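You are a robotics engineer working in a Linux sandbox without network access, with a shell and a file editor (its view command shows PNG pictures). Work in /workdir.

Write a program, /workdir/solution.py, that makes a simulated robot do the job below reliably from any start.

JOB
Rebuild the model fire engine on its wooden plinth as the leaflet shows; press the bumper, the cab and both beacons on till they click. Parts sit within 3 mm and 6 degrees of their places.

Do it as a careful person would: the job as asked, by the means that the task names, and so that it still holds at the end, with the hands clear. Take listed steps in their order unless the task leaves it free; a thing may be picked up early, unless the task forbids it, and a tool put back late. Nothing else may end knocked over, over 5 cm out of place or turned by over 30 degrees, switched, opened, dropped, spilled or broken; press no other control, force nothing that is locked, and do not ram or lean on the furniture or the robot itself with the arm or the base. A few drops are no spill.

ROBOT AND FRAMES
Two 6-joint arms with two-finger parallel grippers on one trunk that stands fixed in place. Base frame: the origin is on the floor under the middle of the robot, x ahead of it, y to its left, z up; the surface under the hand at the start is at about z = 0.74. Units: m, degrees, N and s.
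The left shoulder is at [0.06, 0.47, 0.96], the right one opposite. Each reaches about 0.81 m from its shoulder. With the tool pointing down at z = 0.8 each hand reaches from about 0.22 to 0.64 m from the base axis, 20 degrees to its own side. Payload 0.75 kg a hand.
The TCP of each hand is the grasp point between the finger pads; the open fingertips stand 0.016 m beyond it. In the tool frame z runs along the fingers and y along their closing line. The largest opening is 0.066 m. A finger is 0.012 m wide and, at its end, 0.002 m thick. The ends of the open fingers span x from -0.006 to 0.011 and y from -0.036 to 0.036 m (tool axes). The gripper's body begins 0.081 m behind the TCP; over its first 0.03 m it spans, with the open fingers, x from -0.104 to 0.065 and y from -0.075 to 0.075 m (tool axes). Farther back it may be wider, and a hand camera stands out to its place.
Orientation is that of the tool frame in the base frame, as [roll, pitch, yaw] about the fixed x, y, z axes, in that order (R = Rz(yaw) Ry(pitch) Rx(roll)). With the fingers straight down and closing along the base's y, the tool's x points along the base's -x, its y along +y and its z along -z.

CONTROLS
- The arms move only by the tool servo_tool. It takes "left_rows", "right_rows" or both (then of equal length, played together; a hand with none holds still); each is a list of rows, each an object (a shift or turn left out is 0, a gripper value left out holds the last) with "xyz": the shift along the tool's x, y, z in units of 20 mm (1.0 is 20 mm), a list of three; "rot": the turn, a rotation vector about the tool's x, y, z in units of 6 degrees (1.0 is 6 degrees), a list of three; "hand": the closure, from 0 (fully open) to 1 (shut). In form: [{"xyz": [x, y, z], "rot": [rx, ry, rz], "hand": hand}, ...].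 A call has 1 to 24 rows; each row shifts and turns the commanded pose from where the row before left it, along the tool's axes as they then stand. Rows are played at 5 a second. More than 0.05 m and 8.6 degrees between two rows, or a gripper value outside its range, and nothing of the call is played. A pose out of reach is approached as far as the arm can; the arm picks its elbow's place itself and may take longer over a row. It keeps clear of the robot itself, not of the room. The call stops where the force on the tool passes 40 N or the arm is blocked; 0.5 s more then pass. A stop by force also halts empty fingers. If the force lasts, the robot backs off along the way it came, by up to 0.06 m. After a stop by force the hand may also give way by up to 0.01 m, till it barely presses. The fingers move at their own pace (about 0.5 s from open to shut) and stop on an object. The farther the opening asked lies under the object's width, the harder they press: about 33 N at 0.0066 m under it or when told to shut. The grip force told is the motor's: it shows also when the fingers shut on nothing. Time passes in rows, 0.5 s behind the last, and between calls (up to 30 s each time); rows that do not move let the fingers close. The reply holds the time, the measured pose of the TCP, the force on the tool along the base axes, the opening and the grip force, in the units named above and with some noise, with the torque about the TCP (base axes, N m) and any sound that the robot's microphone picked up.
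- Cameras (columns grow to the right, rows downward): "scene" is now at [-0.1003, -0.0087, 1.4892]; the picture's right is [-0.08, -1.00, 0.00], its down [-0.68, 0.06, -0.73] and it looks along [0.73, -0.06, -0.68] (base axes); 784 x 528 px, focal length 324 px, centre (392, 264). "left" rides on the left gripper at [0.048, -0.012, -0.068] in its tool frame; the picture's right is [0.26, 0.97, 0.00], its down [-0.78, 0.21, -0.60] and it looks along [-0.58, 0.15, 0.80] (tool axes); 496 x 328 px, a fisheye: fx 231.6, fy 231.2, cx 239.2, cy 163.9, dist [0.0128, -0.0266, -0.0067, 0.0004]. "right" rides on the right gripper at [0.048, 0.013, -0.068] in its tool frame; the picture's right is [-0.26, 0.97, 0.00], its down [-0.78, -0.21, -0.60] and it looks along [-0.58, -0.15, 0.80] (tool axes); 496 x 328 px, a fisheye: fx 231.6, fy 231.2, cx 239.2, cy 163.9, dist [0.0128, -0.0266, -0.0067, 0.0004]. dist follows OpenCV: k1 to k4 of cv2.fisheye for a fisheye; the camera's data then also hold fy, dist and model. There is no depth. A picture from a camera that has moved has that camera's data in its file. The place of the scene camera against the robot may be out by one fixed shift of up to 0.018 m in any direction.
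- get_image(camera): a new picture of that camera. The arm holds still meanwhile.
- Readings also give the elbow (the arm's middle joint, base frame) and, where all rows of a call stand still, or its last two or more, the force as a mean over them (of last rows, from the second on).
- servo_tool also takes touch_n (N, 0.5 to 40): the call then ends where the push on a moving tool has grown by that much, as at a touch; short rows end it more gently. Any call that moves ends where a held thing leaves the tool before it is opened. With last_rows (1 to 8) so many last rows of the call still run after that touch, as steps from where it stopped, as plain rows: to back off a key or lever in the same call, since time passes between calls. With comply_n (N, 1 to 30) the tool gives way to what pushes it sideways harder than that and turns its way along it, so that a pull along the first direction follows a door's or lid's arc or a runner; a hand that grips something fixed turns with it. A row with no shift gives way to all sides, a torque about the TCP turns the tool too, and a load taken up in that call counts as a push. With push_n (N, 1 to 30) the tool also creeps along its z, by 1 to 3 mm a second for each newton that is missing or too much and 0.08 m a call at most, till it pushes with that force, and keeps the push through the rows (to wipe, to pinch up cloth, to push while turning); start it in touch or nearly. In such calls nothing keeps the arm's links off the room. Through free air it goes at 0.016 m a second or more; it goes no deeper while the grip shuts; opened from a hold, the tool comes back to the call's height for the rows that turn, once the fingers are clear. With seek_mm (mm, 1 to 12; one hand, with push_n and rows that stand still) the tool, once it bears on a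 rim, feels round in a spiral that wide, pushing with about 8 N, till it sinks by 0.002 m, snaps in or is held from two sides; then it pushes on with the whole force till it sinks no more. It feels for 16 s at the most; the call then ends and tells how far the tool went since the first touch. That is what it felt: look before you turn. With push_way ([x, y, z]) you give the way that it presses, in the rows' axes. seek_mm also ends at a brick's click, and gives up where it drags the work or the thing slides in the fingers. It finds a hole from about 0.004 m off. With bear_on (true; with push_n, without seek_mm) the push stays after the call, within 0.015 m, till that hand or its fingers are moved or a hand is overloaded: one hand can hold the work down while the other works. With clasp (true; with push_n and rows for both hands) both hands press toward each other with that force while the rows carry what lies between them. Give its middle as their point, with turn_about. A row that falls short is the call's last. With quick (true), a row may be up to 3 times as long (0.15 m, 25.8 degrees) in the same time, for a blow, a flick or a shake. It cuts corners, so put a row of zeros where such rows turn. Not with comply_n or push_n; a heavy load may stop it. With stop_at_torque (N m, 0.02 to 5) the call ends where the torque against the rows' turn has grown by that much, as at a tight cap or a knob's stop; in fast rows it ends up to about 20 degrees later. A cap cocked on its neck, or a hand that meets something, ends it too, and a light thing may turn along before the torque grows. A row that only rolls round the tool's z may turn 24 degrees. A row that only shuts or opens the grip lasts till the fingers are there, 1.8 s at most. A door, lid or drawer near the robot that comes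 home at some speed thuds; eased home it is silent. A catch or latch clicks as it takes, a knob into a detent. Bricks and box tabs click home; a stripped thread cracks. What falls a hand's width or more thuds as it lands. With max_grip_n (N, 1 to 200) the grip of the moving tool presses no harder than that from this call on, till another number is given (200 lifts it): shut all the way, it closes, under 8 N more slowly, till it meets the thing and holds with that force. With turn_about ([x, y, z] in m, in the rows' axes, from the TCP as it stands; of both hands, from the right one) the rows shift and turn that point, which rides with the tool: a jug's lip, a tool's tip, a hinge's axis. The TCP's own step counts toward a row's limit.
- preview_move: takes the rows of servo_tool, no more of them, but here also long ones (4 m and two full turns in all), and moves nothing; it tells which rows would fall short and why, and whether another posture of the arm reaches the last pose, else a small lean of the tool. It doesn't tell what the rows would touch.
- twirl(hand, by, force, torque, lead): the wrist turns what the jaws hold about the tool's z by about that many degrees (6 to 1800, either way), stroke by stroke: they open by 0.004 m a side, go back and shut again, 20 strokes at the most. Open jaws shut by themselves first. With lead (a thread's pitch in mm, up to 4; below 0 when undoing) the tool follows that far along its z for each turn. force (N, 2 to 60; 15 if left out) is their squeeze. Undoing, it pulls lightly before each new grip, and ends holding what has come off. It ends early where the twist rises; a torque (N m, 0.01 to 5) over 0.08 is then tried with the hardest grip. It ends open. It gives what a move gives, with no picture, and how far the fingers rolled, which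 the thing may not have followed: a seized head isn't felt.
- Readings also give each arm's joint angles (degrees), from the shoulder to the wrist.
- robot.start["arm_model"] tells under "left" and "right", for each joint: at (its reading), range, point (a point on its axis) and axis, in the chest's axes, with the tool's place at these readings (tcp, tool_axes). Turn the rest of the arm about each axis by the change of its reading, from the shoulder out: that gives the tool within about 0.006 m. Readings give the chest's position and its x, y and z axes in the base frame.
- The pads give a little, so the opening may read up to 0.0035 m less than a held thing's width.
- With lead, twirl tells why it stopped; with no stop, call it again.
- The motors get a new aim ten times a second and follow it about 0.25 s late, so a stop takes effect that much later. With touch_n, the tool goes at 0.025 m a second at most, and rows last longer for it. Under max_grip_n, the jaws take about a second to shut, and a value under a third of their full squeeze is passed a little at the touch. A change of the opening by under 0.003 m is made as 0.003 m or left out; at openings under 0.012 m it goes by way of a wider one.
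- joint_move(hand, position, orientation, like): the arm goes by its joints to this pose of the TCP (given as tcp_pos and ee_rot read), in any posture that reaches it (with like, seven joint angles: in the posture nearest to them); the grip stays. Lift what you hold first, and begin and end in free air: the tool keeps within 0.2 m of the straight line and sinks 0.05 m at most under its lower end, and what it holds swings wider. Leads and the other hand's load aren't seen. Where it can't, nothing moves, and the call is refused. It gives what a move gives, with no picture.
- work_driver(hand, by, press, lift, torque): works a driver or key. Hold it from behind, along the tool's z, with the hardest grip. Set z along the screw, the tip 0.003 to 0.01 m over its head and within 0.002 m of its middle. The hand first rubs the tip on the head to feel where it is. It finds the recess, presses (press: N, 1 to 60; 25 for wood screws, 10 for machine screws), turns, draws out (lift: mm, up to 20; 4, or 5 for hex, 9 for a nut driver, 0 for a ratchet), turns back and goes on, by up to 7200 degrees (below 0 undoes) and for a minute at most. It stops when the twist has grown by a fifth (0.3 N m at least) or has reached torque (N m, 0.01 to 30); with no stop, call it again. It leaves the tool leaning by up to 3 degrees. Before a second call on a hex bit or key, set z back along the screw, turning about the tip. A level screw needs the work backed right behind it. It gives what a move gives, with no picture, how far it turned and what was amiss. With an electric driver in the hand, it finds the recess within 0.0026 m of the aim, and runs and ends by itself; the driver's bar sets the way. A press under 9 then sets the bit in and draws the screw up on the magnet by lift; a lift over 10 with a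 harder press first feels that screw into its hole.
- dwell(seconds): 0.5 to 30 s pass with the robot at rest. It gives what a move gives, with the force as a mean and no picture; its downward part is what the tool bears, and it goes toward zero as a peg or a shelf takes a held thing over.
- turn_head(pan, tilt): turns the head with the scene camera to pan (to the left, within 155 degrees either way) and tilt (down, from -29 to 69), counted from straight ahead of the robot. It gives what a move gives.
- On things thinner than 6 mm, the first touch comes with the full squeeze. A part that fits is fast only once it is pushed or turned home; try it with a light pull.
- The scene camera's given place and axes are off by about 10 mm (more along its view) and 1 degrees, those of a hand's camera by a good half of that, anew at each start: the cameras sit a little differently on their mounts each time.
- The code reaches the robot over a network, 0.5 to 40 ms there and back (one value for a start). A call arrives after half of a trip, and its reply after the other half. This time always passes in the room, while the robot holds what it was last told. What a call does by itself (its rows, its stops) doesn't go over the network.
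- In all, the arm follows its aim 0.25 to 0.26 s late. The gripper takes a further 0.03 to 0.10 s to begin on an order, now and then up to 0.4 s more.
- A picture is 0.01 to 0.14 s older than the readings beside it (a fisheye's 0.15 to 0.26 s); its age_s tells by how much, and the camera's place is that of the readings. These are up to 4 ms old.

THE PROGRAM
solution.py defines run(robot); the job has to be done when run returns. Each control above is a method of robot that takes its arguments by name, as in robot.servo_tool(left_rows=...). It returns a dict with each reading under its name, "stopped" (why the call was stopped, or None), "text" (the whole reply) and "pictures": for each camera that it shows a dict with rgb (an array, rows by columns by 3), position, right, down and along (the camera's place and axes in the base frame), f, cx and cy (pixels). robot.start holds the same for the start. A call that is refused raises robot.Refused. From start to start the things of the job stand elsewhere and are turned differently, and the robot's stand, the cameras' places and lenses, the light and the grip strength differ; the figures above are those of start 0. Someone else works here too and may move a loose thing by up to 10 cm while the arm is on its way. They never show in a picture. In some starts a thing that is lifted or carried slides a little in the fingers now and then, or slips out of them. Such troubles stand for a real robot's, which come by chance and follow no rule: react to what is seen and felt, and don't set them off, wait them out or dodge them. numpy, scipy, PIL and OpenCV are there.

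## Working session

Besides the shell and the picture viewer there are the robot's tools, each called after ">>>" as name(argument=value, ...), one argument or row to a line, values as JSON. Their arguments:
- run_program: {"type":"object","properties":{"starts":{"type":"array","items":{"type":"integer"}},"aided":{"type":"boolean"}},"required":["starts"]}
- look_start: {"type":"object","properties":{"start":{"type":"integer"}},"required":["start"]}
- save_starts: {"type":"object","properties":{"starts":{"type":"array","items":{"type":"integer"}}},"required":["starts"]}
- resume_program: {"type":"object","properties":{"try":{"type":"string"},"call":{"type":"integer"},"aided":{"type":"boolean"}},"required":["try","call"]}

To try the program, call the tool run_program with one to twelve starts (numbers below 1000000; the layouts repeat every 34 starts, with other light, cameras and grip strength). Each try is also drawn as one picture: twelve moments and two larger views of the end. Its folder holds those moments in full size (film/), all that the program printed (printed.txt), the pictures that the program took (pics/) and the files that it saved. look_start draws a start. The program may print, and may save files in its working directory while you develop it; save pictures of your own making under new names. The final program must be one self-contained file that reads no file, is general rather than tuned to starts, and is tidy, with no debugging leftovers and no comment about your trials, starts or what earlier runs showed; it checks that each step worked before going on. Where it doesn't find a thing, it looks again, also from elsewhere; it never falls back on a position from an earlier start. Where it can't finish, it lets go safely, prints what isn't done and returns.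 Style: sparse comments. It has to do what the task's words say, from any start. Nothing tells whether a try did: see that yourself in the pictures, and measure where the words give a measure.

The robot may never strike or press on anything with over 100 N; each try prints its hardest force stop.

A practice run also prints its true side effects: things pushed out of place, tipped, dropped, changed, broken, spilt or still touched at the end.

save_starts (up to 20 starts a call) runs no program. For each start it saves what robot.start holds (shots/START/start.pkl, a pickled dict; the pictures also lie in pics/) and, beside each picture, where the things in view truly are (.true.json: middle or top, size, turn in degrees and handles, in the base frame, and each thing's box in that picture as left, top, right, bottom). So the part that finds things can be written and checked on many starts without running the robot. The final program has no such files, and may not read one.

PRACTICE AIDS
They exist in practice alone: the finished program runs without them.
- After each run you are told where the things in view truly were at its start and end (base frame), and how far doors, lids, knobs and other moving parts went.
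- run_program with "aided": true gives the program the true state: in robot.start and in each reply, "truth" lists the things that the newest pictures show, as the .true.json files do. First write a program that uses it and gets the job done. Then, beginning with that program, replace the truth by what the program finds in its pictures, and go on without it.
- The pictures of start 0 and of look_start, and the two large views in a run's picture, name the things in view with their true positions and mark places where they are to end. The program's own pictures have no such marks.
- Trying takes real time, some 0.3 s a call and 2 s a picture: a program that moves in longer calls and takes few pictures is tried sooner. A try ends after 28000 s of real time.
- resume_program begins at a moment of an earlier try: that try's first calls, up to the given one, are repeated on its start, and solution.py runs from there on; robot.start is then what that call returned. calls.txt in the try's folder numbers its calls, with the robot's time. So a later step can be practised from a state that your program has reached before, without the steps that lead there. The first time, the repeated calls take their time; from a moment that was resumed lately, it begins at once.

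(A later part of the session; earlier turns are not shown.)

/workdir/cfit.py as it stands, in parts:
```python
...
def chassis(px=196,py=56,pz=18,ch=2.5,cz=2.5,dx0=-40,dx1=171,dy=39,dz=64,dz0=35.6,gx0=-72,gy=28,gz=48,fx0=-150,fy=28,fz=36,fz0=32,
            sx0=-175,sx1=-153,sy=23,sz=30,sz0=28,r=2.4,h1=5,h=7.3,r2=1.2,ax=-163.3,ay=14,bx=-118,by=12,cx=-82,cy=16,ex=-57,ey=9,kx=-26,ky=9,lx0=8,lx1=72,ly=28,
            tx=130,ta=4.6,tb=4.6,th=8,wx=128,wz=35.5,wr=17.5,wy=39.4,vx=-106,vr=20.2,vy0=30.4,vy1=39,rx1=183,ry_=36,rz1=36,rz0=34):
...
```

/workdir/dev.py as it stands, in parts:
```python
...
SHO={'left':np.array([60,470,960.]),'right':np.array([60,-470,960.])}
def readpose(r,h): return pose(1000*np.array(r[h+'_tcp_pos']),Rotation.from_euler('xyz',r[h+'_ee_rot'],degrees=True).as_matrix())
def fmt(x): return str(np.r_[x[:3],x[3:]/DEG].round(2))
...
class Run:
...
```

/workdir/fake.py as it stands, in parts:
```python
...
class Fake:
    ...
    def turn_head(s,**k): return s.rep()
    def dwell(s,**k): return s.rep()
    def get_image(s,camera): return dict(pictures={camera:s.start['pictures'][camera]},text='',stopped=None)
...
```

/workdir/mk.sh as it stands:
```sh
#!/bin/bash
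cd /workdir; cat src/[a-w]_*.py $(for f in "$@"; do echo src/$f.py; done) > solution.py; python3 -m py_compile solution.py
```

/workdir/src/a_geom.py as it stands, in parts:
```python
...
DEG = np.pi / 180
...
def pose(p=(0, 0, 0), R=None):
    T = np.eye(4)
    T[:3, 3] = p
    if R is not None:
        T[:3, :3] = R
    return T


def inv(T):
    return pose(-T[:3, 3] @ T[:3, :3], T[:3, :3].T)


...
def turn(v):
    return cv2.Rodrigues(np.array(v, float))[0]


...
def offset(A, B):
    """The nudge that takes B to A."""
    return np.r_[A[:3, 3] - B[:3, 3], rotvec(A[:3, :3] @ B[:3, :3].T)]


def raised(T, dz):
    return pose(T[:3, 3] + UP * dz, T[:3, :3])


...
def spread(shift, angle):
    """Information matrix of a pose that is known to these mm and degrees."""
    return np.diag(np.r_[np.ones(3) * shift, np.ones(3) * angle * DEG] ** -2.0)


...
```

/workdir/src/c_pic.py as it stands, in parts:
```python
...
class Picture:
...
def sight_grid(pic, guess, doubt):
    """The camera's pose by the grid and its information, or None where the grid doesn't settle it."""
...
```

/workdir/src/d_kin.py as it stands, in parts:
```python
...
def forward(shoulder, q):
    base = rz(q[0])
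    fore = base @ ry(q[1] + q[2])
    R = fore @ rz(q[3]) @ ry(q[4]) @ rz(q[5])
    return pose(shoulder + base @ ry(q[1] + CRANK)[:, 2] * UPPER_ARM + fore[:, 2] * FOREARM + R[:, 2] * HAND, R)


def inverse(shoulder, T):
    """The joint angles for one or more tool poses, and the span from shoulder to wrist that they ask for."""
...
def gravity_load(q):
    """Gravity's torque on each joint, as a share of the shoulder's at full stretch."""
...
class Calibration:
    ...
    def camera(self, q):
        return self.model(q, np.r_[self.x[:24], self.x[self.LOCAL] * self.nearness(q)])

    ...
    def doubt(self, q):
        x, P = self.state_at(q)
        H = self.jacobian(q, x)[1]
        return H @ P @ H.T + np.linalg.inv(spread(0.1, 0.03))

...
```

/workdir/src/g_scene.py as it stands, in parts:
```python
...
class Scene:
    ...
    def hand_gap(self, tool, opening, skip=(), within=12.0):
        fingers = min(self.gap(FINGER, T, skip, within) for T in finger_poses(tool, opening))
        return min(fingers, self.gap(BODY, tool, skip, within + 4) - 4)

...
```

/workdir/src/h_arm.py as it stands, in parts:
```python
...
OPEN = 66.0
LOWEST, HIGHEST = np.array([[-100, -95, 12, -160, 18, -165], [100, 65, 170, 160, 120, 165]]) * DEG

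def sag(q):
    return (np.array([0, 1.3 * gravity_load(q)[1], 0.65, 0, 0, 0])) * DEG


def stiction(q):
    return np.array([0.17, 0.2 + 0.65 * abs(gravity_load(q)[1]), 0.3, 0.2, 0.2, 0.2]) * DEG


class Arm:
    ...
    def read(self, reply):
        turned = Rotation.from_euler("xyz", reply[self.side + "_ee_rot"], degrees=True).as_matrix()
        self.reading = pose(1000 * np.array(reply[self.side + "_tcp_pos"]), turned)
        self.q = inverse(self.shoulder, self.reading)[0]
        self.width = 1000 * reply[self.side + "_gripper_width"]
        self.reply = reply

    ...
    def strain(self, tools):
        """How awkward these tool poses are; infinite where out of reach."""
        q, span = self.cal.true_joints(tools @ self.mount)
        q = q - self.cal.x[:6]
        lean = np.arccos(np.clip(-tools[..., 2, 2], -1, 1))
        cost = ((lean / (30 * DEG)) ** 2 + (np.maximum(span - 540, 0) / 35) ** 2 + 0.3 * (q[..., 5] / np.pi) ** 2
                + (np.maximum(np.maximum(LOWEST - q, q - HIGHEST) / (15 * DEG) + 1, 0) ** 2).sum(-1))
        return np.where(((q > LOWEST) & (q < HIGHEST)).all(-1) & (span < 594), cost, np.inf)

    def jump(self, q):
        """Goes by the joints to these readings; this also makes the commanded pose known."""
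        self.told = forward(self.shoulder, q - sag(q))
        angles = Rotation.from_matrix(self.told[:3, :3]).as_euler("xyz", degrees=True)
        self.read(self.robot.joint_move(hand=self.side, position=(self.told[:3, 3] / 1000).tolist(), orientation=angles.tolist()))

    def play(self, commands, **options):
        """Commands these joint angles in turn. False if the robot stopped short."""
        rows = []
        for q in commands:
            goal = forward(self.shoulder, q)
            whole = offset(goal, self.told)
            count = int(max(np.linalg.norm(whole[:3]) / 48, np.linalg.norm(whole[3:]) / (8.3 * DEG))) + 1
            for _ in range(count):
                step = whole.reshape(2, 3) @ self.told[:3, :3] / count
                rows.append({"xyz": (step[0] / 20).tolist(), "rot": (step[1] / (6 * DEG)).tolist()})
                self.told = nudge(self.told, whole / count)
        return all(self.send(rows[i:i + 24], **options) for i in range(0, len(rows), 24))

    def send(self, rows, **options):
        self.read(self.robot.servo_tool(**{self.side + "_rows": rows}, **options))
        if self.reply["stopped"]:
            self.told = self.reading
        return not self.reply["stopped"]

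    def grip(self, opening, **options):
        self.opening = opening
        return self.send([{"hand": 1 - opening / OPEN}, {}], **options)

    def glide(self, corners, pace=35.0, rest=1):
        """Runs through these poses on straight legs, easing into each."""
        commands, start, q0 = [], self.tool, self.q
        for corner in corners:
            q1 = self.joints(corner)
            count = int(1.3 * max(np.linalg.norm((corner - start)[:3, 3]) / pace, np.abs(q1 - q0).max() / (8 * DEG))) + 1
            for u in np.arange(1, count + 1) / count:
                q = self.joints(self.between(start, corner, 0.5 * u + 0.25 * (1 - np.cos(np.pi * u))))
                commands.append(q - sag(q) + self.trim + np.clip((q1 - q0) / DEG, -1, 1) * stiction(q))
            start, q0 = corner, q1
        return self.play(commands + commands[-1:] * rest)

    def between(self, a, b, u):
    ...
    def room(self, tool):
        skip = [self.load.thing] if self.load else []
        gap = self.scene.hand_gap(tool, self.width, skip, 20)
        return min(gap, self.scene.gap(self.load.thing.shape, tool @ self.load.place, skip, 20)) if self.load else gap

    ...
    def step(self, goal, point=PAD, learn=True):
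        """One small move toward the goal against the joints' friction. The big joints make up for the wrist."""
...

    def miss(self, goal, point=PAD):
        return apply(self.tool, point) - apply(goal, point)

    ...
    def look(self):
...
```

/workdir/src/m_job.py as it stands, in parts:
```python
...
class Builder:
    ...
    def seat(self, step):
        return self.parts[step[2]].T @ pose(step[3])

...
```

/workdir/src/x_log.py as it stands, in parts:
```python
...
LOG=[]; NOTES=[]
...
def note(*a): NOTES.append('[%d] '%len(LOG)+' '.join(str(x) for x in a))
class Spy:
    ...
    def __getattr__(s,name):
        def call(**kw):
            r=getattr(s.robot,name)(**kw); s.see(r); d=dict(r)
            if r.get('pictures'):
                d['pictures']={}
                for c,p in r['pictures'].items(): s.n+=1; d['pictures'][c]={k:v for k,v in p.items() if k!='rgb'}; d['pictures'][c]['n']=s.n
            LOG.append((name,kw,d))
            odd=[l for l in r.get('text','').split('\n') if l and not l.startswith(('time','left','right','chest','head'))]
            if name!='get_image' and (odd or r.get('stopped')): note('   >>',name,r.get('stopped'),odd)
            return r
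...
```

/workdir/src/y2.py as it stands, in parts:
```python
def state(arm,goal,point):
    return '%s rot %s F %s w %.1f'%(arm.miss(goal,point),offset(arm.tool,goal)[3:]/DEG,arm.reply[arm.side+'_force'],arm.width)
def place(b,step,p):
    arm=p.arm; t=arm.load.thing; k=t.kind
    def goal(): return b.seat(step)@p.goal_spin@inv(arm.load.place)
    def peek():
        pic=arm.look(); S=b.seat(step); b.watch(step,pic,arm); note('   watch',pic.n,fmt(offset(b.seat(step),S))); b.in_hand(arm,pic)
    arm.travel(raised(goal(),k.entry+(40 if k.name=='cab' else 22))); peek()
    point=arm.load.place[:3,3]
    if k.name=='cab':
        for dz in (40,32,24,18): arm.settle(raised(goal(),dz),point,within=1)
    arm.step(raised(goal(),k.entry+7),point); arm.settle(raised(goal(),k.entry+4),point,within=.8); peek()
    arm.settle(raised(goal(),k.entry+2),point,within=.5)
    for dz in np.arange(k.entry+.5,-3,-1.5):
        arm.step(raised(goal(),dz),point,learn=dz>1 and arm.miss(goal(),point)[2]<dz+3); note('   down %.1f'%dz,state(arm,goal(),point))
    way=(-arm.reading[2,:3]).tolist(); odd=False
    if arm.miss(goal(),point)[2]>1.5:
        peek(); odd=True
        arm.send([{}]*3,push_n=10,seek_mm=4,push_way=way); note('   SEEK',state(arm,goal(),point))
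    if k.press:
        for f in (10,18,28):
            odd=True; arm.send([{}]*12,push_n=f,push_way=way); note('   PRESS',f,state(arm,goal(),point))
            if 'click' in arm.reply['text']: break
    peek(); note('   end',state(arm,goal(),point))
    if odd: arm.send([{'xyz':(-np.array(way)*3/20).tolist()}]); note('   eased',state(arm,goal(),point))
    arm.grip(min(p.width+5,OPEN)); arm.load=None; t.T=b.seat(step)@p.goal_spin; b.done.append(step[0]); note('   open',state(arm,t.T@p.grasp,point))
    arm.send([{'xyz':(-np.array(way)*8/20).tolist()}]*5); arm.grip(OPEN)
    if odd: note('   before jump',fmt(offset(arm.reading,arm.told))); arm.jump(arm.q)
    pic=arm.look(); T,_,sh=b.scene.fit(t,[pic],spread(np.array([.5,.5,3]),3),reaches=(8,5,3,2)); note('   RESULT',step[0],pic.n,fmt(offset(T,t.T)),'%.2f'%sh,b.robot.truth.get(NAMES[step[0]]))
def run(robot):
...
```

```bash
cd /workdir; for s in 18 12; do echo == $s; sed -n '/\] bumper (.left/,/\] headlight panel (/p' runs/013_start$s/notes.txt | cut -c1-260; done; tail -4 runs/013_start18/notes.txt | cut -c1-200
```

```text
== 18
[46] bumper ('left', np.float64(1.2), np.float64(22.6), np.float64(38.6), array([ 0.  ,  0.13, -0.99]))
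[49]    check 20 -0.18 0.09 0.00 0.00 -0.00 0.28 share 0.57
[61]    settle False 10 [ -6.19 -11.18   8.39] -> [-1.68 -3.48  1.17] [ 0.02 -0.18 -0.98] trim [ 1.    0.3   0.08  0.42  0.15 -1.  ]
[62]    check 21 -0.02 -0.09 0.00 0.00 -0.00 -0.06 share 0.65
[74]    settle False 10 [-0.46 -2.99  2.8 ] -> [-0.5  -4.82  1.82] [-0.1  -0.28 -1.11] trim [ 1.    0.21 -0.05  0.45  0.25 -1.  ]
[75]    check 22 -0.08 -0.05 0.01 0.00 -0.01 0.01 share 0.64
[77]    in hand 23 0.23 -0.18 0.15 -0.30 -0.01 -0.61 share 0.57 width 21.7 23.1
[79]    in hand 24 0.14 -0.01 0.09 -0.05 0.03 -0.14 share 0.61 width 21.7 23.4
[81]    watch 25 -0.19 -0.15 -0.03 -0.01 -0.01 0.03
[81]    in hand 25 0.05 0.01 0.03 -0.03 0.00 -0.04 share 0.60 width 21.7 22.8
[92]    settle False 10 [-6.04 -6.53  6.16] -> [-5.21 -4.89 -0.25] [ 0.09 -0.01 -1.12] trim [ 1.    0.8  -1.    0.29  0.82 -1.  ]
[93]    watch 26 -0.28 -0.08 -0.00 -0.00 -0.01 0.08
[93]    in hand 26 0.01 0.01 0.04 -0.02 0.06 0.00 share 0.61 width 21.7 23.1
[103]    settle False 10 [-4.63 -4.88  1.98] -> [-5.26 -3.04 -1.57] [ 0.38  0.12 -1.13] trim [ 1.    1.   -1.    0.32  1.   -1.  ]
[104]    down 7.8 [-5.12 -3.23  7.42] rot [ 0.39  0.02 -1.12] F [-11.3, 10.7, 3.0] w 21.7
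[105]    down 6.3 [-5.01 -3.37  7.53] rot [ 0.29  0.01 -1.14] F [-6.6, 7.1, 5.6] w 21.7
[106]    down 4.8 [-3.87 -4.42  7.54] rot [ 0.19 -0.09 -1.06] F [-9.7, 10.0, 4.1] w 21.7
[107]    down 3.3 [-2.67 -5.2   7.25] rot [-0.08 -0.5  -1.07] F [-0.7, -2.0, 10.4] w 21.7
[108]    down 1.8 [-2.56 -5.41  7.31] rot [ 0.11 -0.59 -1.14] F [-9.5, 9.6, 10.3] w 21.7
[109]    down 0.3 [-1.98 -5.83  6.65] rot [-0.26 -0.92 -1.16] F [-5.5, 5.1, 11.3] w 21.7
[110]    down -1.2 [-2.   -5.99  6.63] rot [-0.07 -0.69 -0.96] F [-11.2, 10.7, 11.9] w 21.7
[111]    down -2.7 [-1.69 -6.23  6.54] rot [-0.17 -0.69 -0.87] F [-1.3, 1.7, 16.3] w 21.7
[112]    watch 27 0.03 -0.09 0.02 0.01 -0.00 -0.03
[112]    in hand 27 0.01 0.01 -0.02 -0.01 0.10 0.07 share 0.57 width 21.7 22.9
[113]    >> servo_tool None ['the left tool went since the first touch: [-0.0009, -0.0004, -0.0025]']
[113]    SEEK [-2.62 -6.39  4.39] rot [-0.05 -0.62 -1.69] F [-10.2, 10.8, 12.9] w 22.0
[114]    PRESS 10 [-2.29 -6.92  4.38] rot [-0.05 -0.48 -1.11] F [-8.5, 8.7, 12.0] w 22.0
[115]    PRESS 18 [-1.35 -8.51  3.7 ] rot [-0.33 -0.79 -1.03] F [-9.1, 9.1, 19.6] w 22.0
[116]    PRESS 28 [  2.59 -13.65  -3.42] rot [-1.35 -1.85 -1.11] F [-13.6, 13.1, 33.6] w 22.0
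[117]    watch 28 0.07 -0.03 0.04 0.01 -0.00 -0.06
[117]    in hand 28 -0.00 0.09 0.00 0.17 -0.01 0.53 share 0.29 width 22.0 22.4
[117]    end [  2.32 -13.82  -3.51] rot [-1.5  -1.84 -1.61] F [-13.6, 13.1, 33.6] w 22.0
[118]    eased [  2.42 -13.92  -3.51] rot [-1.5  -1.84 -1.61] F [-12.7, 13.5, 31.5] w 21.7
[119]    open [  3.1  -13.5   -1.76] rot [-1.82 -2.11 -2.03] F [-10.2, 10.1, 29.6] w 26.7
[121]    before jump -17.01 -14.96 -0.81 0.68 1.05 -3.28
[123]    RESULT bumper 29 0.05 -0.21 0.65 1.36 -1.69 0.85 0.22 {'name': 'front bumper', 'centre': [0.48, 0.083, 0.792], 'size': [0.023, 0.077, 0.017], 'yaw': -92.0, 'tilt': 0, 'foot_top_z': [0.784, 0.801]}
[123] headlight panel ('left', np.float64(2.0), np.float64(39.4), np.float64(55.4), array([ 0.38,  0.  , -0.92]))
== 12
[46] bumper ('left', np.float64(2.0), np.float64(22.6), np.float64(38.6), array([ 0.,  0., -1.]))
[50]    check 20 -0.16 -0.02 0.01 -0.00 -0.00 0.01 share 0.65
[57]    settle True 5 [ 1.61 -2.28  4.97] -> [-0.58 -0.21  0.24] [ 0.03  0.08 -0.08] trim [ 0.01 -0.24  0.19  0.    0.06  0.  ]
[58]    check 21 0.05 -0.14 0.01 -0.00 -0.00 -0.17 share 0.65
[61]    settle True 1 [ 0.34 -0.07  3.11] -> [ 0.08  0.14 -0.41] [-0.01  0.   -0.01] trim [ 0.04  0.12 -0.01  0.    0.34  0.  ]
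[62]    check 22 0.03 0.01 -0.01 -0.00 -0.00 0.13 share 0.66
[64]    in hand 23 -0.23 0.02 -0.13 0.00 0.02 -0.02 share 0.59 width 22.0 23.1
[66]    in hand 24 -0.10 0.00 -0.10 -0.04 -0.13 -0.00 share 0.61 width 22.0 22.6
[69]    watch 25 -0.50 -0.23 0.09 0.02 -0.01 0.08
[69]    in hand 25 0.03 -0.07 -0.06 -0.11 0.06 0.30 share 0.65 width 22.0 23.1
[71]    settle True 1 [ 1.3  -0.2   3.83] -> [ 0.   -0.12 -0.96] [-0.   -0.13 -0.2 ] trim [ 0.01 -0.18  0.16  0.    0.21 -0.1 ]
[72]    look left 26 True 0.85 0.11 1.60 0.02 -0.19 -0.06
[72]    watch 26 -0.40 0.10 0.01 0.00 -0.00 0.08
[72]    in hand 26 0.07 -0.03 -0.05 -0.06 0.06 0.07 share 0.65 width 22.0 22.9
[73]    settle True 1 [ 1.47 -0.16  2.82] -> [ 0.34 -0.02  0.48] [ 0.03 -0.36 -0.07] trim [ 0.   -0.04 -0.05  0.    0.45 -0.05]
[74]    down 7.8 [-0.12  0.3   8.39] rot [ 0.25 -0.08 -0.05] F [-17.7, 12.3, 1.1] w 22.0
[75]    down 6.3 [0.03 0.93 7.58] rot [ 0.27  0.02 -0.05] F [-3.2, 3.8, 4.1] w 22.0
[76]    down 4.8 [0.55 0.78 5.89] rot [ 0.25 -0.08  0.03] F [-2.3, 3.2, 4.2] w 22.0
[77]    down 3.3 [0.59 0.49 3.66] rot [0.26 0.03 0.02] F [-6.1, 5.6, 3.4] w 22.0
[78]    down 1.8 [0.73 0.35 2.84] rot [ 0.02 -0.25  0.07] F [20.2, -13.0, -2.6] w 22.0
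[79]    down 0.3 [1.34 0.1  2.78] rot [ 0.   -0.53 -0.15] F [4.0, -1.8, 6.2] w 22.0
[80]    down -1.2 [1.33 0.1  2.68] rot [ 0.   -0.53 -0.15] F [-3.5, 2.4, 6.7] w 22.0
[81]    down -2.7 [1.33 0.1  2.58] rot [ 0.   -0.53 -0.15] F [-13.3, 9.2, 8.9] w 22.0
[82]    watch 27 0.27 -0.08 0.06 0.02 0.00 -0.13
[82]    in hand 27 0.00 -0.01 -0.08 -0.03 -0.06 0.04 share 0.66 width 22.0 22.9
[83]    >> servo_tool stopped in row 3 (left hand): it sank and bears again, or is held from two sides; the commanded pose is now the measured one ['the left tool went since the first touch: [0.0001, 0.0005, -0.0022]', 'heard: snap', 'stopped in row 3 (left ha
[83]    SEEK [ 0.91 -0.34 -0.92] rot [-1.33 -1.4  -0.01] F [14.5, -9.7, 4.7] w 22.0
[84]    PRESS 10 [ 1.45 -0.55 -1.42] rot [-1.53 -1.65 -0.35] F [3.2, -1.4, 13.2] w 22.0
[85]    PRESS 18 [ 2.89 -0.78 -2.71] rot [-1.75 -1.92 -0.48] F [-8.0, 7.5, 20.5] w 22.0
[86]    PRESS 28 [ 4.76 -1.13 -5.29] rot [-1.97 -2.26 -0.84] F [-15.7, 14.0, 32.1] w 22.0
[87]    watch 28 0.11 -0.03 0.02 0.01 -0.00 -0.05
[87]    in hand 28 -0.06 0.11 -0.04 0.14 0.03 -0.17 share 0.37 width 22.0 22.8
[87]    end [ 4.23 -1.   -5.63] rot [-2.11 -2.16 -0.62] F [-15.7, 14.0, 32.1] w 22.0
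[88]    eased [ 4.23 -0.99 -5.63] rot [-2.1  -2.16 -0.72] F [-12.4, 10.4, 28.3] w 22.0
[89]    >> servo_tool stopped in row 1 (left hand): the force on the tool passed its limit at 40 N (the readings are from after the stop); the commanded pose is now the measured one ['stops so far: 1, the hardest at 40 N', 'stopped in row 1 (left hand): the fo
[89]    open [ 4.7   1.12 -5.45] rot [-2.05 -2.04 -1.2 ] F [-4.4, 3.0, 0.2] w 28.0
[90]    >> servo_tool None ['stops so far: 1, the hardest at 40 N']
[91]    >> servo_tool None ['stops so far: 1, the hardest at 40 N']
[91]    before jump -4.30 10.90 19.30 1.68 2.03 0.83
[92]    >> joint_move None ['stops so far: 1, the hardest at 40 N']
[93]    RESULT bumper 29 0.02 0.03 -0.45 -0.17 0.30 0.28 0.24 {'name': 'front bumper', 'centre': [0.496, 0.117, 0.807], 'size': [0.023, 0.077, 0.017], 'yaw': -89.0, 'tilt': 3, 'foot_top_z': [0.798, 0.816]}
[93] headlight panel ('left', np.float64(0.4), np.float64(39.4), np.float64(55.4), array([ 0.13,  0.  , -0.99]))
[536]    settle False 10 [-2.23 -1.4  31.25] -> [-1.49 -0.49 29.05] [0.16 0.31 0.12] trim [-0.43  1.    0.53  0.33 -1.   -0.65]
[537]    check 95 0.04 0.08 0.01 0.01 -0.01 -0.00 share 0.67
[539]    in hand 96 0.00 0.00 0.00 0.00 -0.00 0.00 share 0.08 width 0.0 9.5
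[541]    in hand 97 0.00 0.00 -0.00 -0.01 -0.00 0.00 share 0.17 width 0.0 10.0
```

```bash
cd /workdir; cat > t1.py <<'E'
from dev import *
def track(r,h):
    told=None; out=[]
    for i,(name,kw,rep) in enumerate(r.log):
        if name=='joint_move' and kw['hand']==h: told=pose(1000*np.array(kw['position']),Rotation.from_euler('xyz',kw['orientation'],degrees=True).as_matrix()); far=0
        elif name=='servo_tool' and h+'_rows' in kw:
            far=0
            for row in kw[h+'_rows']:
                told=told@pose(np.array(row.get('xyz',[0,0,0]))*20,turn(np.array(row.get('rot',[0,0,0]))*6*DEG)); far=max(far,inverse(SHO[h],told)[1])
            if rep['stopped']: told=readpose(rep,h)
        else: continue
        T=readpose(rep,h); q=inverse(SHO[h],T)[0]; c=inverse(SHO[h],told)[0]
        J=np.array([offset(forward(SHO[h],q+d),forward(SHO[h],q)) for d in np.eye(6)*1e-5]).T*1e5
        tau=J.T@np.r_[np.array(rep[h+'_force'])/1000,rep[h+'_wrist_torque']]
        out.append(dict(i=i+1,q=q,c=c,tau=tau,far=far,kw=kw,rep=rep,d=offset(T,told),J=J))
    return out
if __name__=='__main__':
    o=track(Run('013_start18'),'left')
    for e in o[:22]: print(e['i'],len(e['kw'].get('left_rows',[])),int(e['far']),(e['q']/DEG).round(),((e['q']-e['c']-sag(e['q']))/DEG),fmt(e['d']),e['rep']['stopped'])
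    for run,h,hi in(('012_start8','left',999),('012_start8','right',999),('013_start12','left',82)):
        o=[e for e in track(Run(run),h) if e['i']<hi]; D=np.array([(e['c']-e['q'])/DEG for e in o]); Tq=np.array([e['tau'] for e in o]); G=np.array([gravity_load(e['q']) for e in o])
        for j in range(6):
            A=np.c_[D[:,j],G[:,j],np.ones(len(D))]; x=np.linalg.lstsq(A,Tq[:,j],rcond=None)[0]; print(run,h,j,x,(A@x-Tq[:,j]).std().round(2),Tq[:,j].std().round(2),'d',D[:,j].mean().round(2),D[:,j].std().round(2))
E
python3 t1.py
```

```text
1 0 0 [-56.  34.  48.  -0.  98. -55.] [-0.01 -0.09  0.07 -0.11 -0.15 -0.03] [ -0.63  -0.02 -13.27   1.29   1.01  -0.  ] None
2 16 576 [  3. -22. 126.  -0.  76.   3.] [ 0.2   0.86 -0.46 -0.2  -0.2   0.25] [ 0.51  0.18 -6.19 -0.25  1.26 -0.  ] None
7 12 405 [-25.  10. 119. -11.  75. -20.] [-0.04 -0.71 -0.54  0.16 -0.01 -0.15] [-0.5   0.63 -0.34  0.22  0.02  0.  ] None
9 7 454 [-14.  24.  95. -12.  79. -31.] [ 0.01 -0.63 -0.08  0.15  0.05 -0.15] [-3.63  1.5  -4.1   0.39  0.88  0.07] None
11 15 604 [-19.  64.  18.  -2. 114. -23.] [ 0.19  0.21 -1.06 -0.16  0.32 -0.08] [ -1.23   1.83 -12.22   0.35   1.4    0.24] None
13 15 605 [-38.  55.  35.  13. 113.  21.] [ 0.08  1.12 -1.38 -0.1   0.34  0.1 ] [ -0.56   0.81 -17.63   1.14   1.66   0.07] None
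15 11 584 [-61.  35.  81.  22.  89.  31.] [ 0.09 -0.97 -0.02 -0.05 -0.24  0.16] [-0.94  2.69 -3.12  0.41  0.39 -0.1 ] None
17 9 564 [-60.  46.  56.   5.  90.   7.] [-0.16 -1.18  0.93  0.2  -0.57  0.32] [-3.11  3.93 -7.72  1.    0.42 -0.56] None
19 10 605 [-47.  62.  18.   4. 113.  -1.] [-1.82 -3.25  5.57  0.31 -2.67  1.39] [-13.77  -9.02 -10.67   1.25   1.13  -3.27] None
21 19 596 [-36.  17. 112.   5.  58.   3.] [-1.13 -0.94 -0.32  0.29 -0.02  1.99] [-4.85 -4.18 -0.41  0.19  0.25 -3.29] None
23 2 388 [-36.  17. 112.   5.  58.   3.] [-1.07 -0.85 -0.17  0.33 -0.27  2.12] [-4.85 -3.58 -1.61  0.19  0.25 -3.39] None
25 2 388 [-36.  17. 112.   5.  58.   4.] [-1.01 -0.82 -0.14  0.23 -0.23  2.24] [-5.15 -3.28 -1.91  0.18  0.39 -3.38] None
26 16 445 [  2. -21. 125.  -0.  76.   5.] [-0.5   1.83 -1.95 -0.03  0.12  3.02] [ 7.04 -1.89 -2.59 -0.03  1.07 -3.52] None
47 2 326 [  2. -22. 125.  -0.  76.   5.] [-0.44  1.48 -1.62 -0.04  0.05  2.99] [ 5.54 -1.69 -2.79 -0.04  0.97 -3.42] None
48 21 557 [-35.  40.  78.   7.  57. -34.] [-1.48 -1.15  0.01 -0.56 -0.13  1.99] [-11.09 -10.89  -3.4    0.16   0.77  -3.21] None
50 2 508 [-35.  40.  78.   7.  56. -34.] [-1.45 -1.23  0.35 -0.13 -0.52  1.65] [-10.59  -9.49  -4.1    0.34   0.46  -3.08] None
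51 3 506 [-35.  42.  79.   7.  53. -34.] [-1.47 -1.46  0.34 -0.34 -0.2   2.47] [-11.42  -9.71  -1.97   0.37   0.62  -3.77] None
52 1 507 [-35.  43.  79.   7.  53. -34.] [-1.46 -1.29  0.56 -0.52  0.02  2.2 ] [-13.86  -8.51  -4.74   0.56   1.21  -3.37] None
53 1 507 [-35.  43.  79.   7.  53. -34.] [-1.52 -1.1   0.38 -0.66 -0.01  2.4 ] [-13.85  -9.69  -5.69   0.47   1.28  -3.56] None
54 1 505 [-35.  43.  79.   7.  53. -35.] [-1.82 -0.36  0.11  0.03 -0.23  1.73] [-13.91 -10.65 -10.83   0.98   1.15  -3.57] None
55 1 507 [-34.  43.  79.   7.  53. -36.] [-1.63  0.44  0.64 -0.24 -0.17  1.83] [-18.21  -6.8  -21.04   1.61   2.43  -3.34] None
56 1 507 [-34.  43.  79.   8.  53. -36.] [-1.59 -1.07  0.43 -0.24 -0.45  1.98] [-12.51 -10.22  -5.91   0.48   0.8   -3.47] None
012_start8 left 0 [-0.43  0.    0.08] 0.67 0.68 d 0.07 0.19
012_start8 left 1 [-1.86 -0.82 -0.92] 1.19 1.82 d -0.74 0.75
012_start8 left 2 [-1.91 -4.12  1.03] 1.86 2.16 d -0.16 0.59
012_start8 left 3 [ 0.01 -1.81  0.01] 0.21 0.21 d -0.33 0.41
012_start8 left 4 [-0.43 -0.82 -0.15] 1.52 1.53 d -0.27 0.43
012_start8 left 5 [0.   0.   0.01] 0.06 0.06 d 0.18 0.4
012_start8 right 0 [-0.62  0.    0.04] 0.63 0.64 d 0.23 0.2
012_start8 right 1 [-1.88 -0.46 -1.52] 1.11 1.63 d -0.92 0.63
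012_start8 right 2 [-2.65 -5.75  1.56] 1.78 2.01 d -0.06 0.39
012_start8 right 3 [ 0.1  -1.9   0.04] 0.22 0.23 d -0.09 0.32
012_start8 right 4 [-1.96 15.49 -0.22] 1.3 1.43 d -0.07 0.28
012_start8 right 5 [-0.02  0.    0.01] 0.05 0.05 d 0.2 0.33
013_start12 left 0 [-1.69  0.   -0.1 ] 0.33 0.41 d -0.03 0.15
013_start12 left 1 [-0.14  0.09 -0.58] 1.83 1.83 d -0.71 0.85
013_start12 left 2 [-1.24  2.23 -1.68] 3.07 3.3 d -0.51 0.98
013_start12 left 3 [ 0.    7.25 -0.05] 0.17 0.18 d -0.03 0.16
013_start12 left 4 [  0.93 -10.43   0.19] 2.52 2.58 d 0.03 0.52
013_start12 left 5 [-0.05  0.    0.  ] 0.03 0.03 d -0.09 0.18
```

```bash
cd /workdir
python3 - <<'E'
s=open('src/h_arm.py').read()
s=s.replace("""            goal = forward(self.shoulder, q)
""","""            goal = forward(self.shoulder, np.clip(q, LOWEST - 7 * DEG, HIGHEST + 4 * DEG))
""")
s=s.replace("[[-100, -95, 12, -160, 18, -165], [100, 65, 170, 160, 120, 165]]","[[-100, -95, 31, -160, 18, -165], [100, 65, 170, 160, 120, 165]]")
s=s.replace("& (span < 594)","")
s=s.replace("""        return self.play(commands + commands[-1:] * rest)
""","""        going = self.play(commands + commands[-1:] * rest)
        lag = self.q - sag(self.q) - inverse(self.shoulder, self.told)[0]
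        if going and (np.abs(lag) > stiction(self.q) + 1.2 * DEG).any() and self.room(self.tool) > 8:
            self.trim[:] = 0
            self.jump(self.q)
        return going
""")
s=s.replace('''    def miss(self''','''    def relax(self):
        return self.play([self.q - sag(self.q) + self.trim])

    def miss(self''')
open('src/h_arm.py','w').write(s)
s=open('src/y2.py').read()
a=s.index("    way=(-arm.reading"); b=s.index("    pic=arm.look(); T,_,sh")
s=s[:a]+'''    way=(-arm.reading[2,:3]).tolist()
    def seek(**k):
        if arm.send([{}]*3,push_way=way,**k): note('   NOT STOPPED',arm.robot.preview_move(**{arm.side+'_rows':[{}]})['text']); arm.jump(arm.q)
        note('   SEEK',k,state(arm,goal(),point))
    if arm.miss(goal(),point)[2]>(3.6 if k.press else 1.5): peek(); seek(push_n=8,seek_mm=4)
    for f in (12,17,22) if k.press else ():
        if any('snap' in e[2].get('heard','')+e[2]['text'].split('heard')[-1][:20] for e in LOG[n0:]): break
        seek(push_n=f,seek_mm=1)
    arm.relax(); peek(); note('   end',state(arm,goal(),point))
    tool=arm.tool; op=next((o for o in (arm.width+12,arm.width+7) if b.scene.hand_gap(tool,min(o,OPEN),[t],3)>1.5),arm.width+3.3)
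    arm.grip(min(op,OPEN)); arm.load=None; t.T=b.seat(step)@p.goal_spin; b.done.append(step[0]); note('   open',state(arm,t.T@p.grasp,point))
    for dz in (3,7): arm.step(raised(tool,dz)); note('   up',arm.miss(tool))
    arm.glide([raised(tool,35)],pace=10); arm.grip(OPEN)
'''+s[b:]
s=s.replace("    def goal():","    n0=len(LOG)\n    def goal():")
s=s.replace("    point=arm.load.place[:3,3]\n","""    point=arm.load.place[:3,3]
    if k.name in('bumper','turret'):
        for i in range(6):
            q=arm.q; arm.read(arm.robot.dwell(seconds=.5)); pic=Picture(arm.robot.get_image(camera=arm.side)['pictures'][arm.side]); g=sight_grid(pic,arm.cal.camera(arm.q),arm.cal.doubt(arm.q)+np.linalg.inv(spread(1,.3)))
            note('   dwell',(arm.q-q)/DEG,arm.reply[arm.side+'_force'],g and fmt(offset(g[0],arm.cal.camera(arm.q))))
""")
open('src/y2.py','w').write(s)
s=open('src/x_log.py').read()
s=s.replace("('time','left','right','chest','head')","('time','left','right','chest','head','stops so','stopped in')").replace("r.get('stopped'),odd)","str(r.get('stopped'))[:110],odd)")
open('src/x_log.py','w').write(s)
s=open('fake.py').read()
s=s.replace("    def dwell","    def preview_move(s,**k): return s.rep()\n    def dwell")
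open('fake.py','w').write(s)
E
python3 - <<'E'
from dev import *
r=Run('013_start12'); print([ (k,v) for k,v in r.log[82][2].items() if not k.startswith(('left','right','text'))])
E
./mk.sh x_log y2 && python3 fake.py 18; tail -2 /tmp/fk/notes.txt | cut -c1-200
```

```text
[('stopped', 'stopped in row 3 (left hand): it sank and bears again, or is held from two sides; the commanded pose is now the measured one'), ('time', 123.2), ('the left tool went since the first touch', [0.0001, 0.0005, -0.0022]), ('chest position', [-0.0003, -0.0, 0.96]), ('chest axes', [[1.0, 0.0, 0.0002], [0.0, 1.0, 0.0], [-0.0002, 0.0, 1.0]]), ('head pan, tilt', [-4.0, 52.0]), ('heard', 'snap'), ('stopped in row 3 (left hand)', 'it sank and bears again, or is held from two sides; the commanded pose is now the measured one'), ('truth', [{'name': 'fire engine chassis', 'centre': [0.498, -0.038, 0.784], 'size': [0.392, 0.112, 0.072], 'yaw': -90.0, 'tilt': 0, 'foot_top_z': [0.748, 0.82]}, {'name': 'headlight panel', 'centre': [0.556, 0.343, 0.757], 'size': [0.008, 0.04, 0.019], 'yaw': 154.0, 'tilt': 0, 'foot_top_z': [0.748, 0.767]}, {'name': 'brass bell', 'centre': [0.521, 0.267, 0.756], 'size': [0.013, 0.013, 0.017], 'yaw': -155.0, 'tilt': 0, 'foot_top_z': [0.748, 0.765]}, {'name': 'siren', 'centre': [0.592, 0.27, 0.758], 'size': [0.015, 0.012, 0.019], 'yaw': -54.0, 'tilt': 0, 'foot_top_z': [0.748, 0.767]}, {'name': 'cab interior', 'centre': [0.339, 0.19, 0.765], 'size': [0.043, 0.044, 0.034], 'yaw': -169.0, 'tilt': 0, 'foot_top_z': [0.748, 0.782]}, {'name': 'engine cover', 'centre': [0.43, 0.201, 0.761], 'size': [0.026, 0.032, 0.026], 'yaw': 134.0, 'tilt': 0, 'foot_top_z': [0.748, 0.774]}, {'name': 'tool locker', 'centre': [0.494, -0.358, 0.755], 'size': [0.09, 0.016, 0.014], 'yaw': 136.0, 'tilt':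 0, 'foot_top_z': [0.748, 0.762]}, {'name': 'yellow ladder', 'centre': [0.709, -0.344, 0.747], 'size': [0.104, 0.015, 0.014], 'yaw': -141.0, 'tilt': 0, 'foot_top_z': [0.74, 0.754]}, {'name': 'boom cradle', 'centre': [0.363, -0.171, 0.767], 'size': [0.012, 0.032, 0.038], 'yaw': 29.0, 'tilt': 0, 'foot_top_z': [0.748, 0.786]}, {'name': 'boom turret', 'centre': [0.296, -0.3, 0.764], 'size': [0.048, 0.048, 0.033], 'yaw': -44.0, 'tilt': 0, 'foot_top_z': [0.748, 0.781]}, {'name': 'main boom', 'centre': [0.388, -0.043, 0.758], 'size': [0.194, 0.016, 0.021], 'yaw': -87.0, 'tilt': 0, 'foot_top_z': [0.748, 0.769]}, {'name': 'basket boom', 'centre': [0.318, -0.053, 0.754], 'size': [0.228, 0.022, 0.012], 'yaw': -89.0, 'tilt': 0, 'foot_top_z': [0.748, 0.76]}, {'name': 'rescue basket', 'centre': [0.355, -0.442, 0.76], 'size': [0.024, 0.036, 0.025], 'yaw': 152.0, 'tilt': 0, 'foot_top_z': [0.748, 0.773]}, {'name': 'front bumper', 'centre': [0.498, 0.126, 0.788], 'size': [0.023, 0.077, 0.017], 'yaw': -90.0, 'tilt': 0, 'foot_top_z': [0.779, 0.796]}, {'name': 'fire engine cab', 'centre': [0.481, 0.386, 0.778], 'size': [0.075, 0.058, 0.06], 'yaw': 88.0, 'tilt': 0, 'foot_top_z': [0.748, 0.808]}, {'name': 'amber beacon', 'centre': [0.335, 0.334, 0.755], 'size': [0.012, 0.012, 0.014], 'yaw': -23.0, 'tilt': 0, 'foot_top_z': [0.748, 0.762]}]), ('pictures', {})]
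[1122]    up [-3.26 -1.39 -0.73]
[1125]    RESULT basket 158 -0.04 0.04 0.37 -0.15 -0.57 0.48 0.18 {'name': 'rescue basket', 'centre': [0.483, -0.475, 0.76], 'size': [0.024, 0.036, 0.025], 'yaw': 131.0, 'tilt': 0, 'foot_top_z': [0.74
```

>>> run_program(
  starts=[18,12],
  aided=true,
)

```text
start 18: the program ran to its end; ended at 1094 s after 925 calls; force stops 0; side effects: none; picture: runs/014_start18/film.png
truly, at the start (base frame, m): fire engine chassis middle [0.49, -0.066, 0.784], turned -89.0 degrees; headlight panel middle [0.621, 0.234, 0.749], turned 25.0 degrees; brass bell middle [0.527, 0.259, 0.756], turned -149.0 degrees; siren middle [0.549, 0.298, 0.758], turned -23.0 degrees; cab interior middle [0.287, 0.248, 0.765], turned -125.0 degrees; engine cover middle [0.407, 0.217, 0.761], turned -32.0 degrees; tool locker middle [0.549, -0.384, 0.755], turned 104.0 degrees; yellow ladder middle [0.496, -0.385, 0.755], turned 102.0 degrees; boom cradle middle [0.353, -0.438, 0.767], turned -2.0 degrees; boom turret middle [0.357, -0.361, 0.764], turned 132.0 degrees; main boom middle [0.38, -0.072, 0.758], turned -87.0 degrees; basket boom middle [0.311, -0.083, 0.754], turned -88.0 degrees; rescue basket middle [0.483, -0.475, 0.76], turned 131.0 degrees; front bumper middle [0.501, 0.196, 0.756], turned -93.0 degrees; fire engine cab middle [0.38, 0.343, 0.778], turned -33.0 degrees; amber beacon middle [0.347, 0.175, 0.755], turned 139.0 degrees
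truly, at the end (base frame, m): fire engine chassis middle [0.491, -0.068, 0.784], turned -89.0 degrees; headlight panel middle [0.489, 0.09, 0.8], turned -88.0 degrees; brass bell middle [0.518, 0.096, 0.799], turned 153.0 degrees; siren middle [0.459, 0.095, 0.8], turned -89.0 degrees; cab interior middle [0.49, 0.033, 0.805], turned -89.0 degrees; engine cover middle [0.409, 0.217, 0.761], turned -32.0 degrees; tool locker middle [0.463, -0.108, 0.819], turned -89.0 degrees; boom cradle middle [0.491, -0.042, 0.831], turned -89.0 degrees; boom turret middle [0.492, -0.197, 0.828], turned 91.0 degrees; main boom middle [0.491, -0.112, 0.848], turned -90.0 degrees; basket boom middle [0.491, -0.129, 0.858], turned -90.0 degrees; rescue basket middle [0.492, -0.229, 0.868], turned -89.0 degrees; front bumper middle [0.488, 0.096, 0.788], turned -89.0 degrees; fire engine cab middle [0.49, 0.034, 0.821], turned -89.0 degrees; amber beacon middle [0.482, 0.048, 0.849], turned 180.0 degrees; amber beacon middle [0.62, 0.013, 0.746], turned -142.0 degrees

start 12: the program ran to its end; ended at 931 s after 796 calls; force stops 0; side effects: none; picture: runs/014_start12/film.png
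truly, at the start (base frame, m): fire engine chassis middle [0.498, -0.038, 0.784], turned -90.0 degrees; headlight panel middle [0.556, 0.343, 0.757], turned 154.0 degrees; brass bell middle [0.521, 0.267, 0.756], turned -155.0 degrees; siren middle [0.591, 0.27, 0.758], turned -54.0 degrees; cab interior middle [0.339, 0.19, 0.765], turned -169.0 degrees; engine cover middle [0.43, 0.201, 0.761], turned 134.0 degrees; tool locker middle [0.494, -0.358, 0.755], turned 136.0 degrees; yellow ladder middle [0.709, -0.344, 0.747], turned -141.0 degrees; boom cradle middle [0.363, -0.171, 0.767], turned 29.0 degrees; boom turret middle [0.296, -0.3, 0.764], turned -44.0 degrees; main boom middle [0.388, -0.043, 0.758], turned -87.0 degrees; basket boom middle [0.318, -0.053, 0.754], turned -89.0 degrees; rescue basket middle [0.355, -0.442, 0.76], turned 152.0 degrees; front bumper middle [0.565, 0.211, 0.756], turned 131.0 degrees; fire engine cab middle [0.481, 0.386, 0.778], turned 88.0 degrees; amber beacon middle [0.335, 0.334, 0.755], turned -23.0 degrees
truly, at the end (base frame, m): fire engine chassis middle [0.5, -0.04, 0.784], turned -90.0 degrees; brass bell middle [0.545, 0.107, 0.772], turned -147.0 degrees; siren middle [0.429, 0.166, 0.755], turned 91.0 degrees; cab interior middle [0.504, 0.063, 0.807], turned -90.0 degrees; engine cover middle [0.431, 0.2, 0.761], turned 134.0 degrees; tool locker middle [0.446, -0.278, 0.755], turned 135.0 degrees; boom cradle middle [0.5, -0.014, 0.831], turned -90.0 degrees; boom turret middle [0.5, -0.17, 0.828], turned -90.0 degrees; main boom middle [0.5, -0.085, 0.848], turned -90.0 degrees; basket boom middle [0.5, -0.102, 0.858], turned -89.0 degrees; rescue basket middle [0.502, -0.202, 0.868], turned -90.0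 degrees; front bumper middle [0.466, 0.139, 0.78], turned -65.0 degrees; fire engine cab middle [0.502, 0.085, 0.82], turned -90.0 degrees; amber beacon middle [0.493, 0.104, 0.848], turned 103.0 degrees; amber beacon middle [0.284, 0.248, 0.755], turned 171.0 degrees
```

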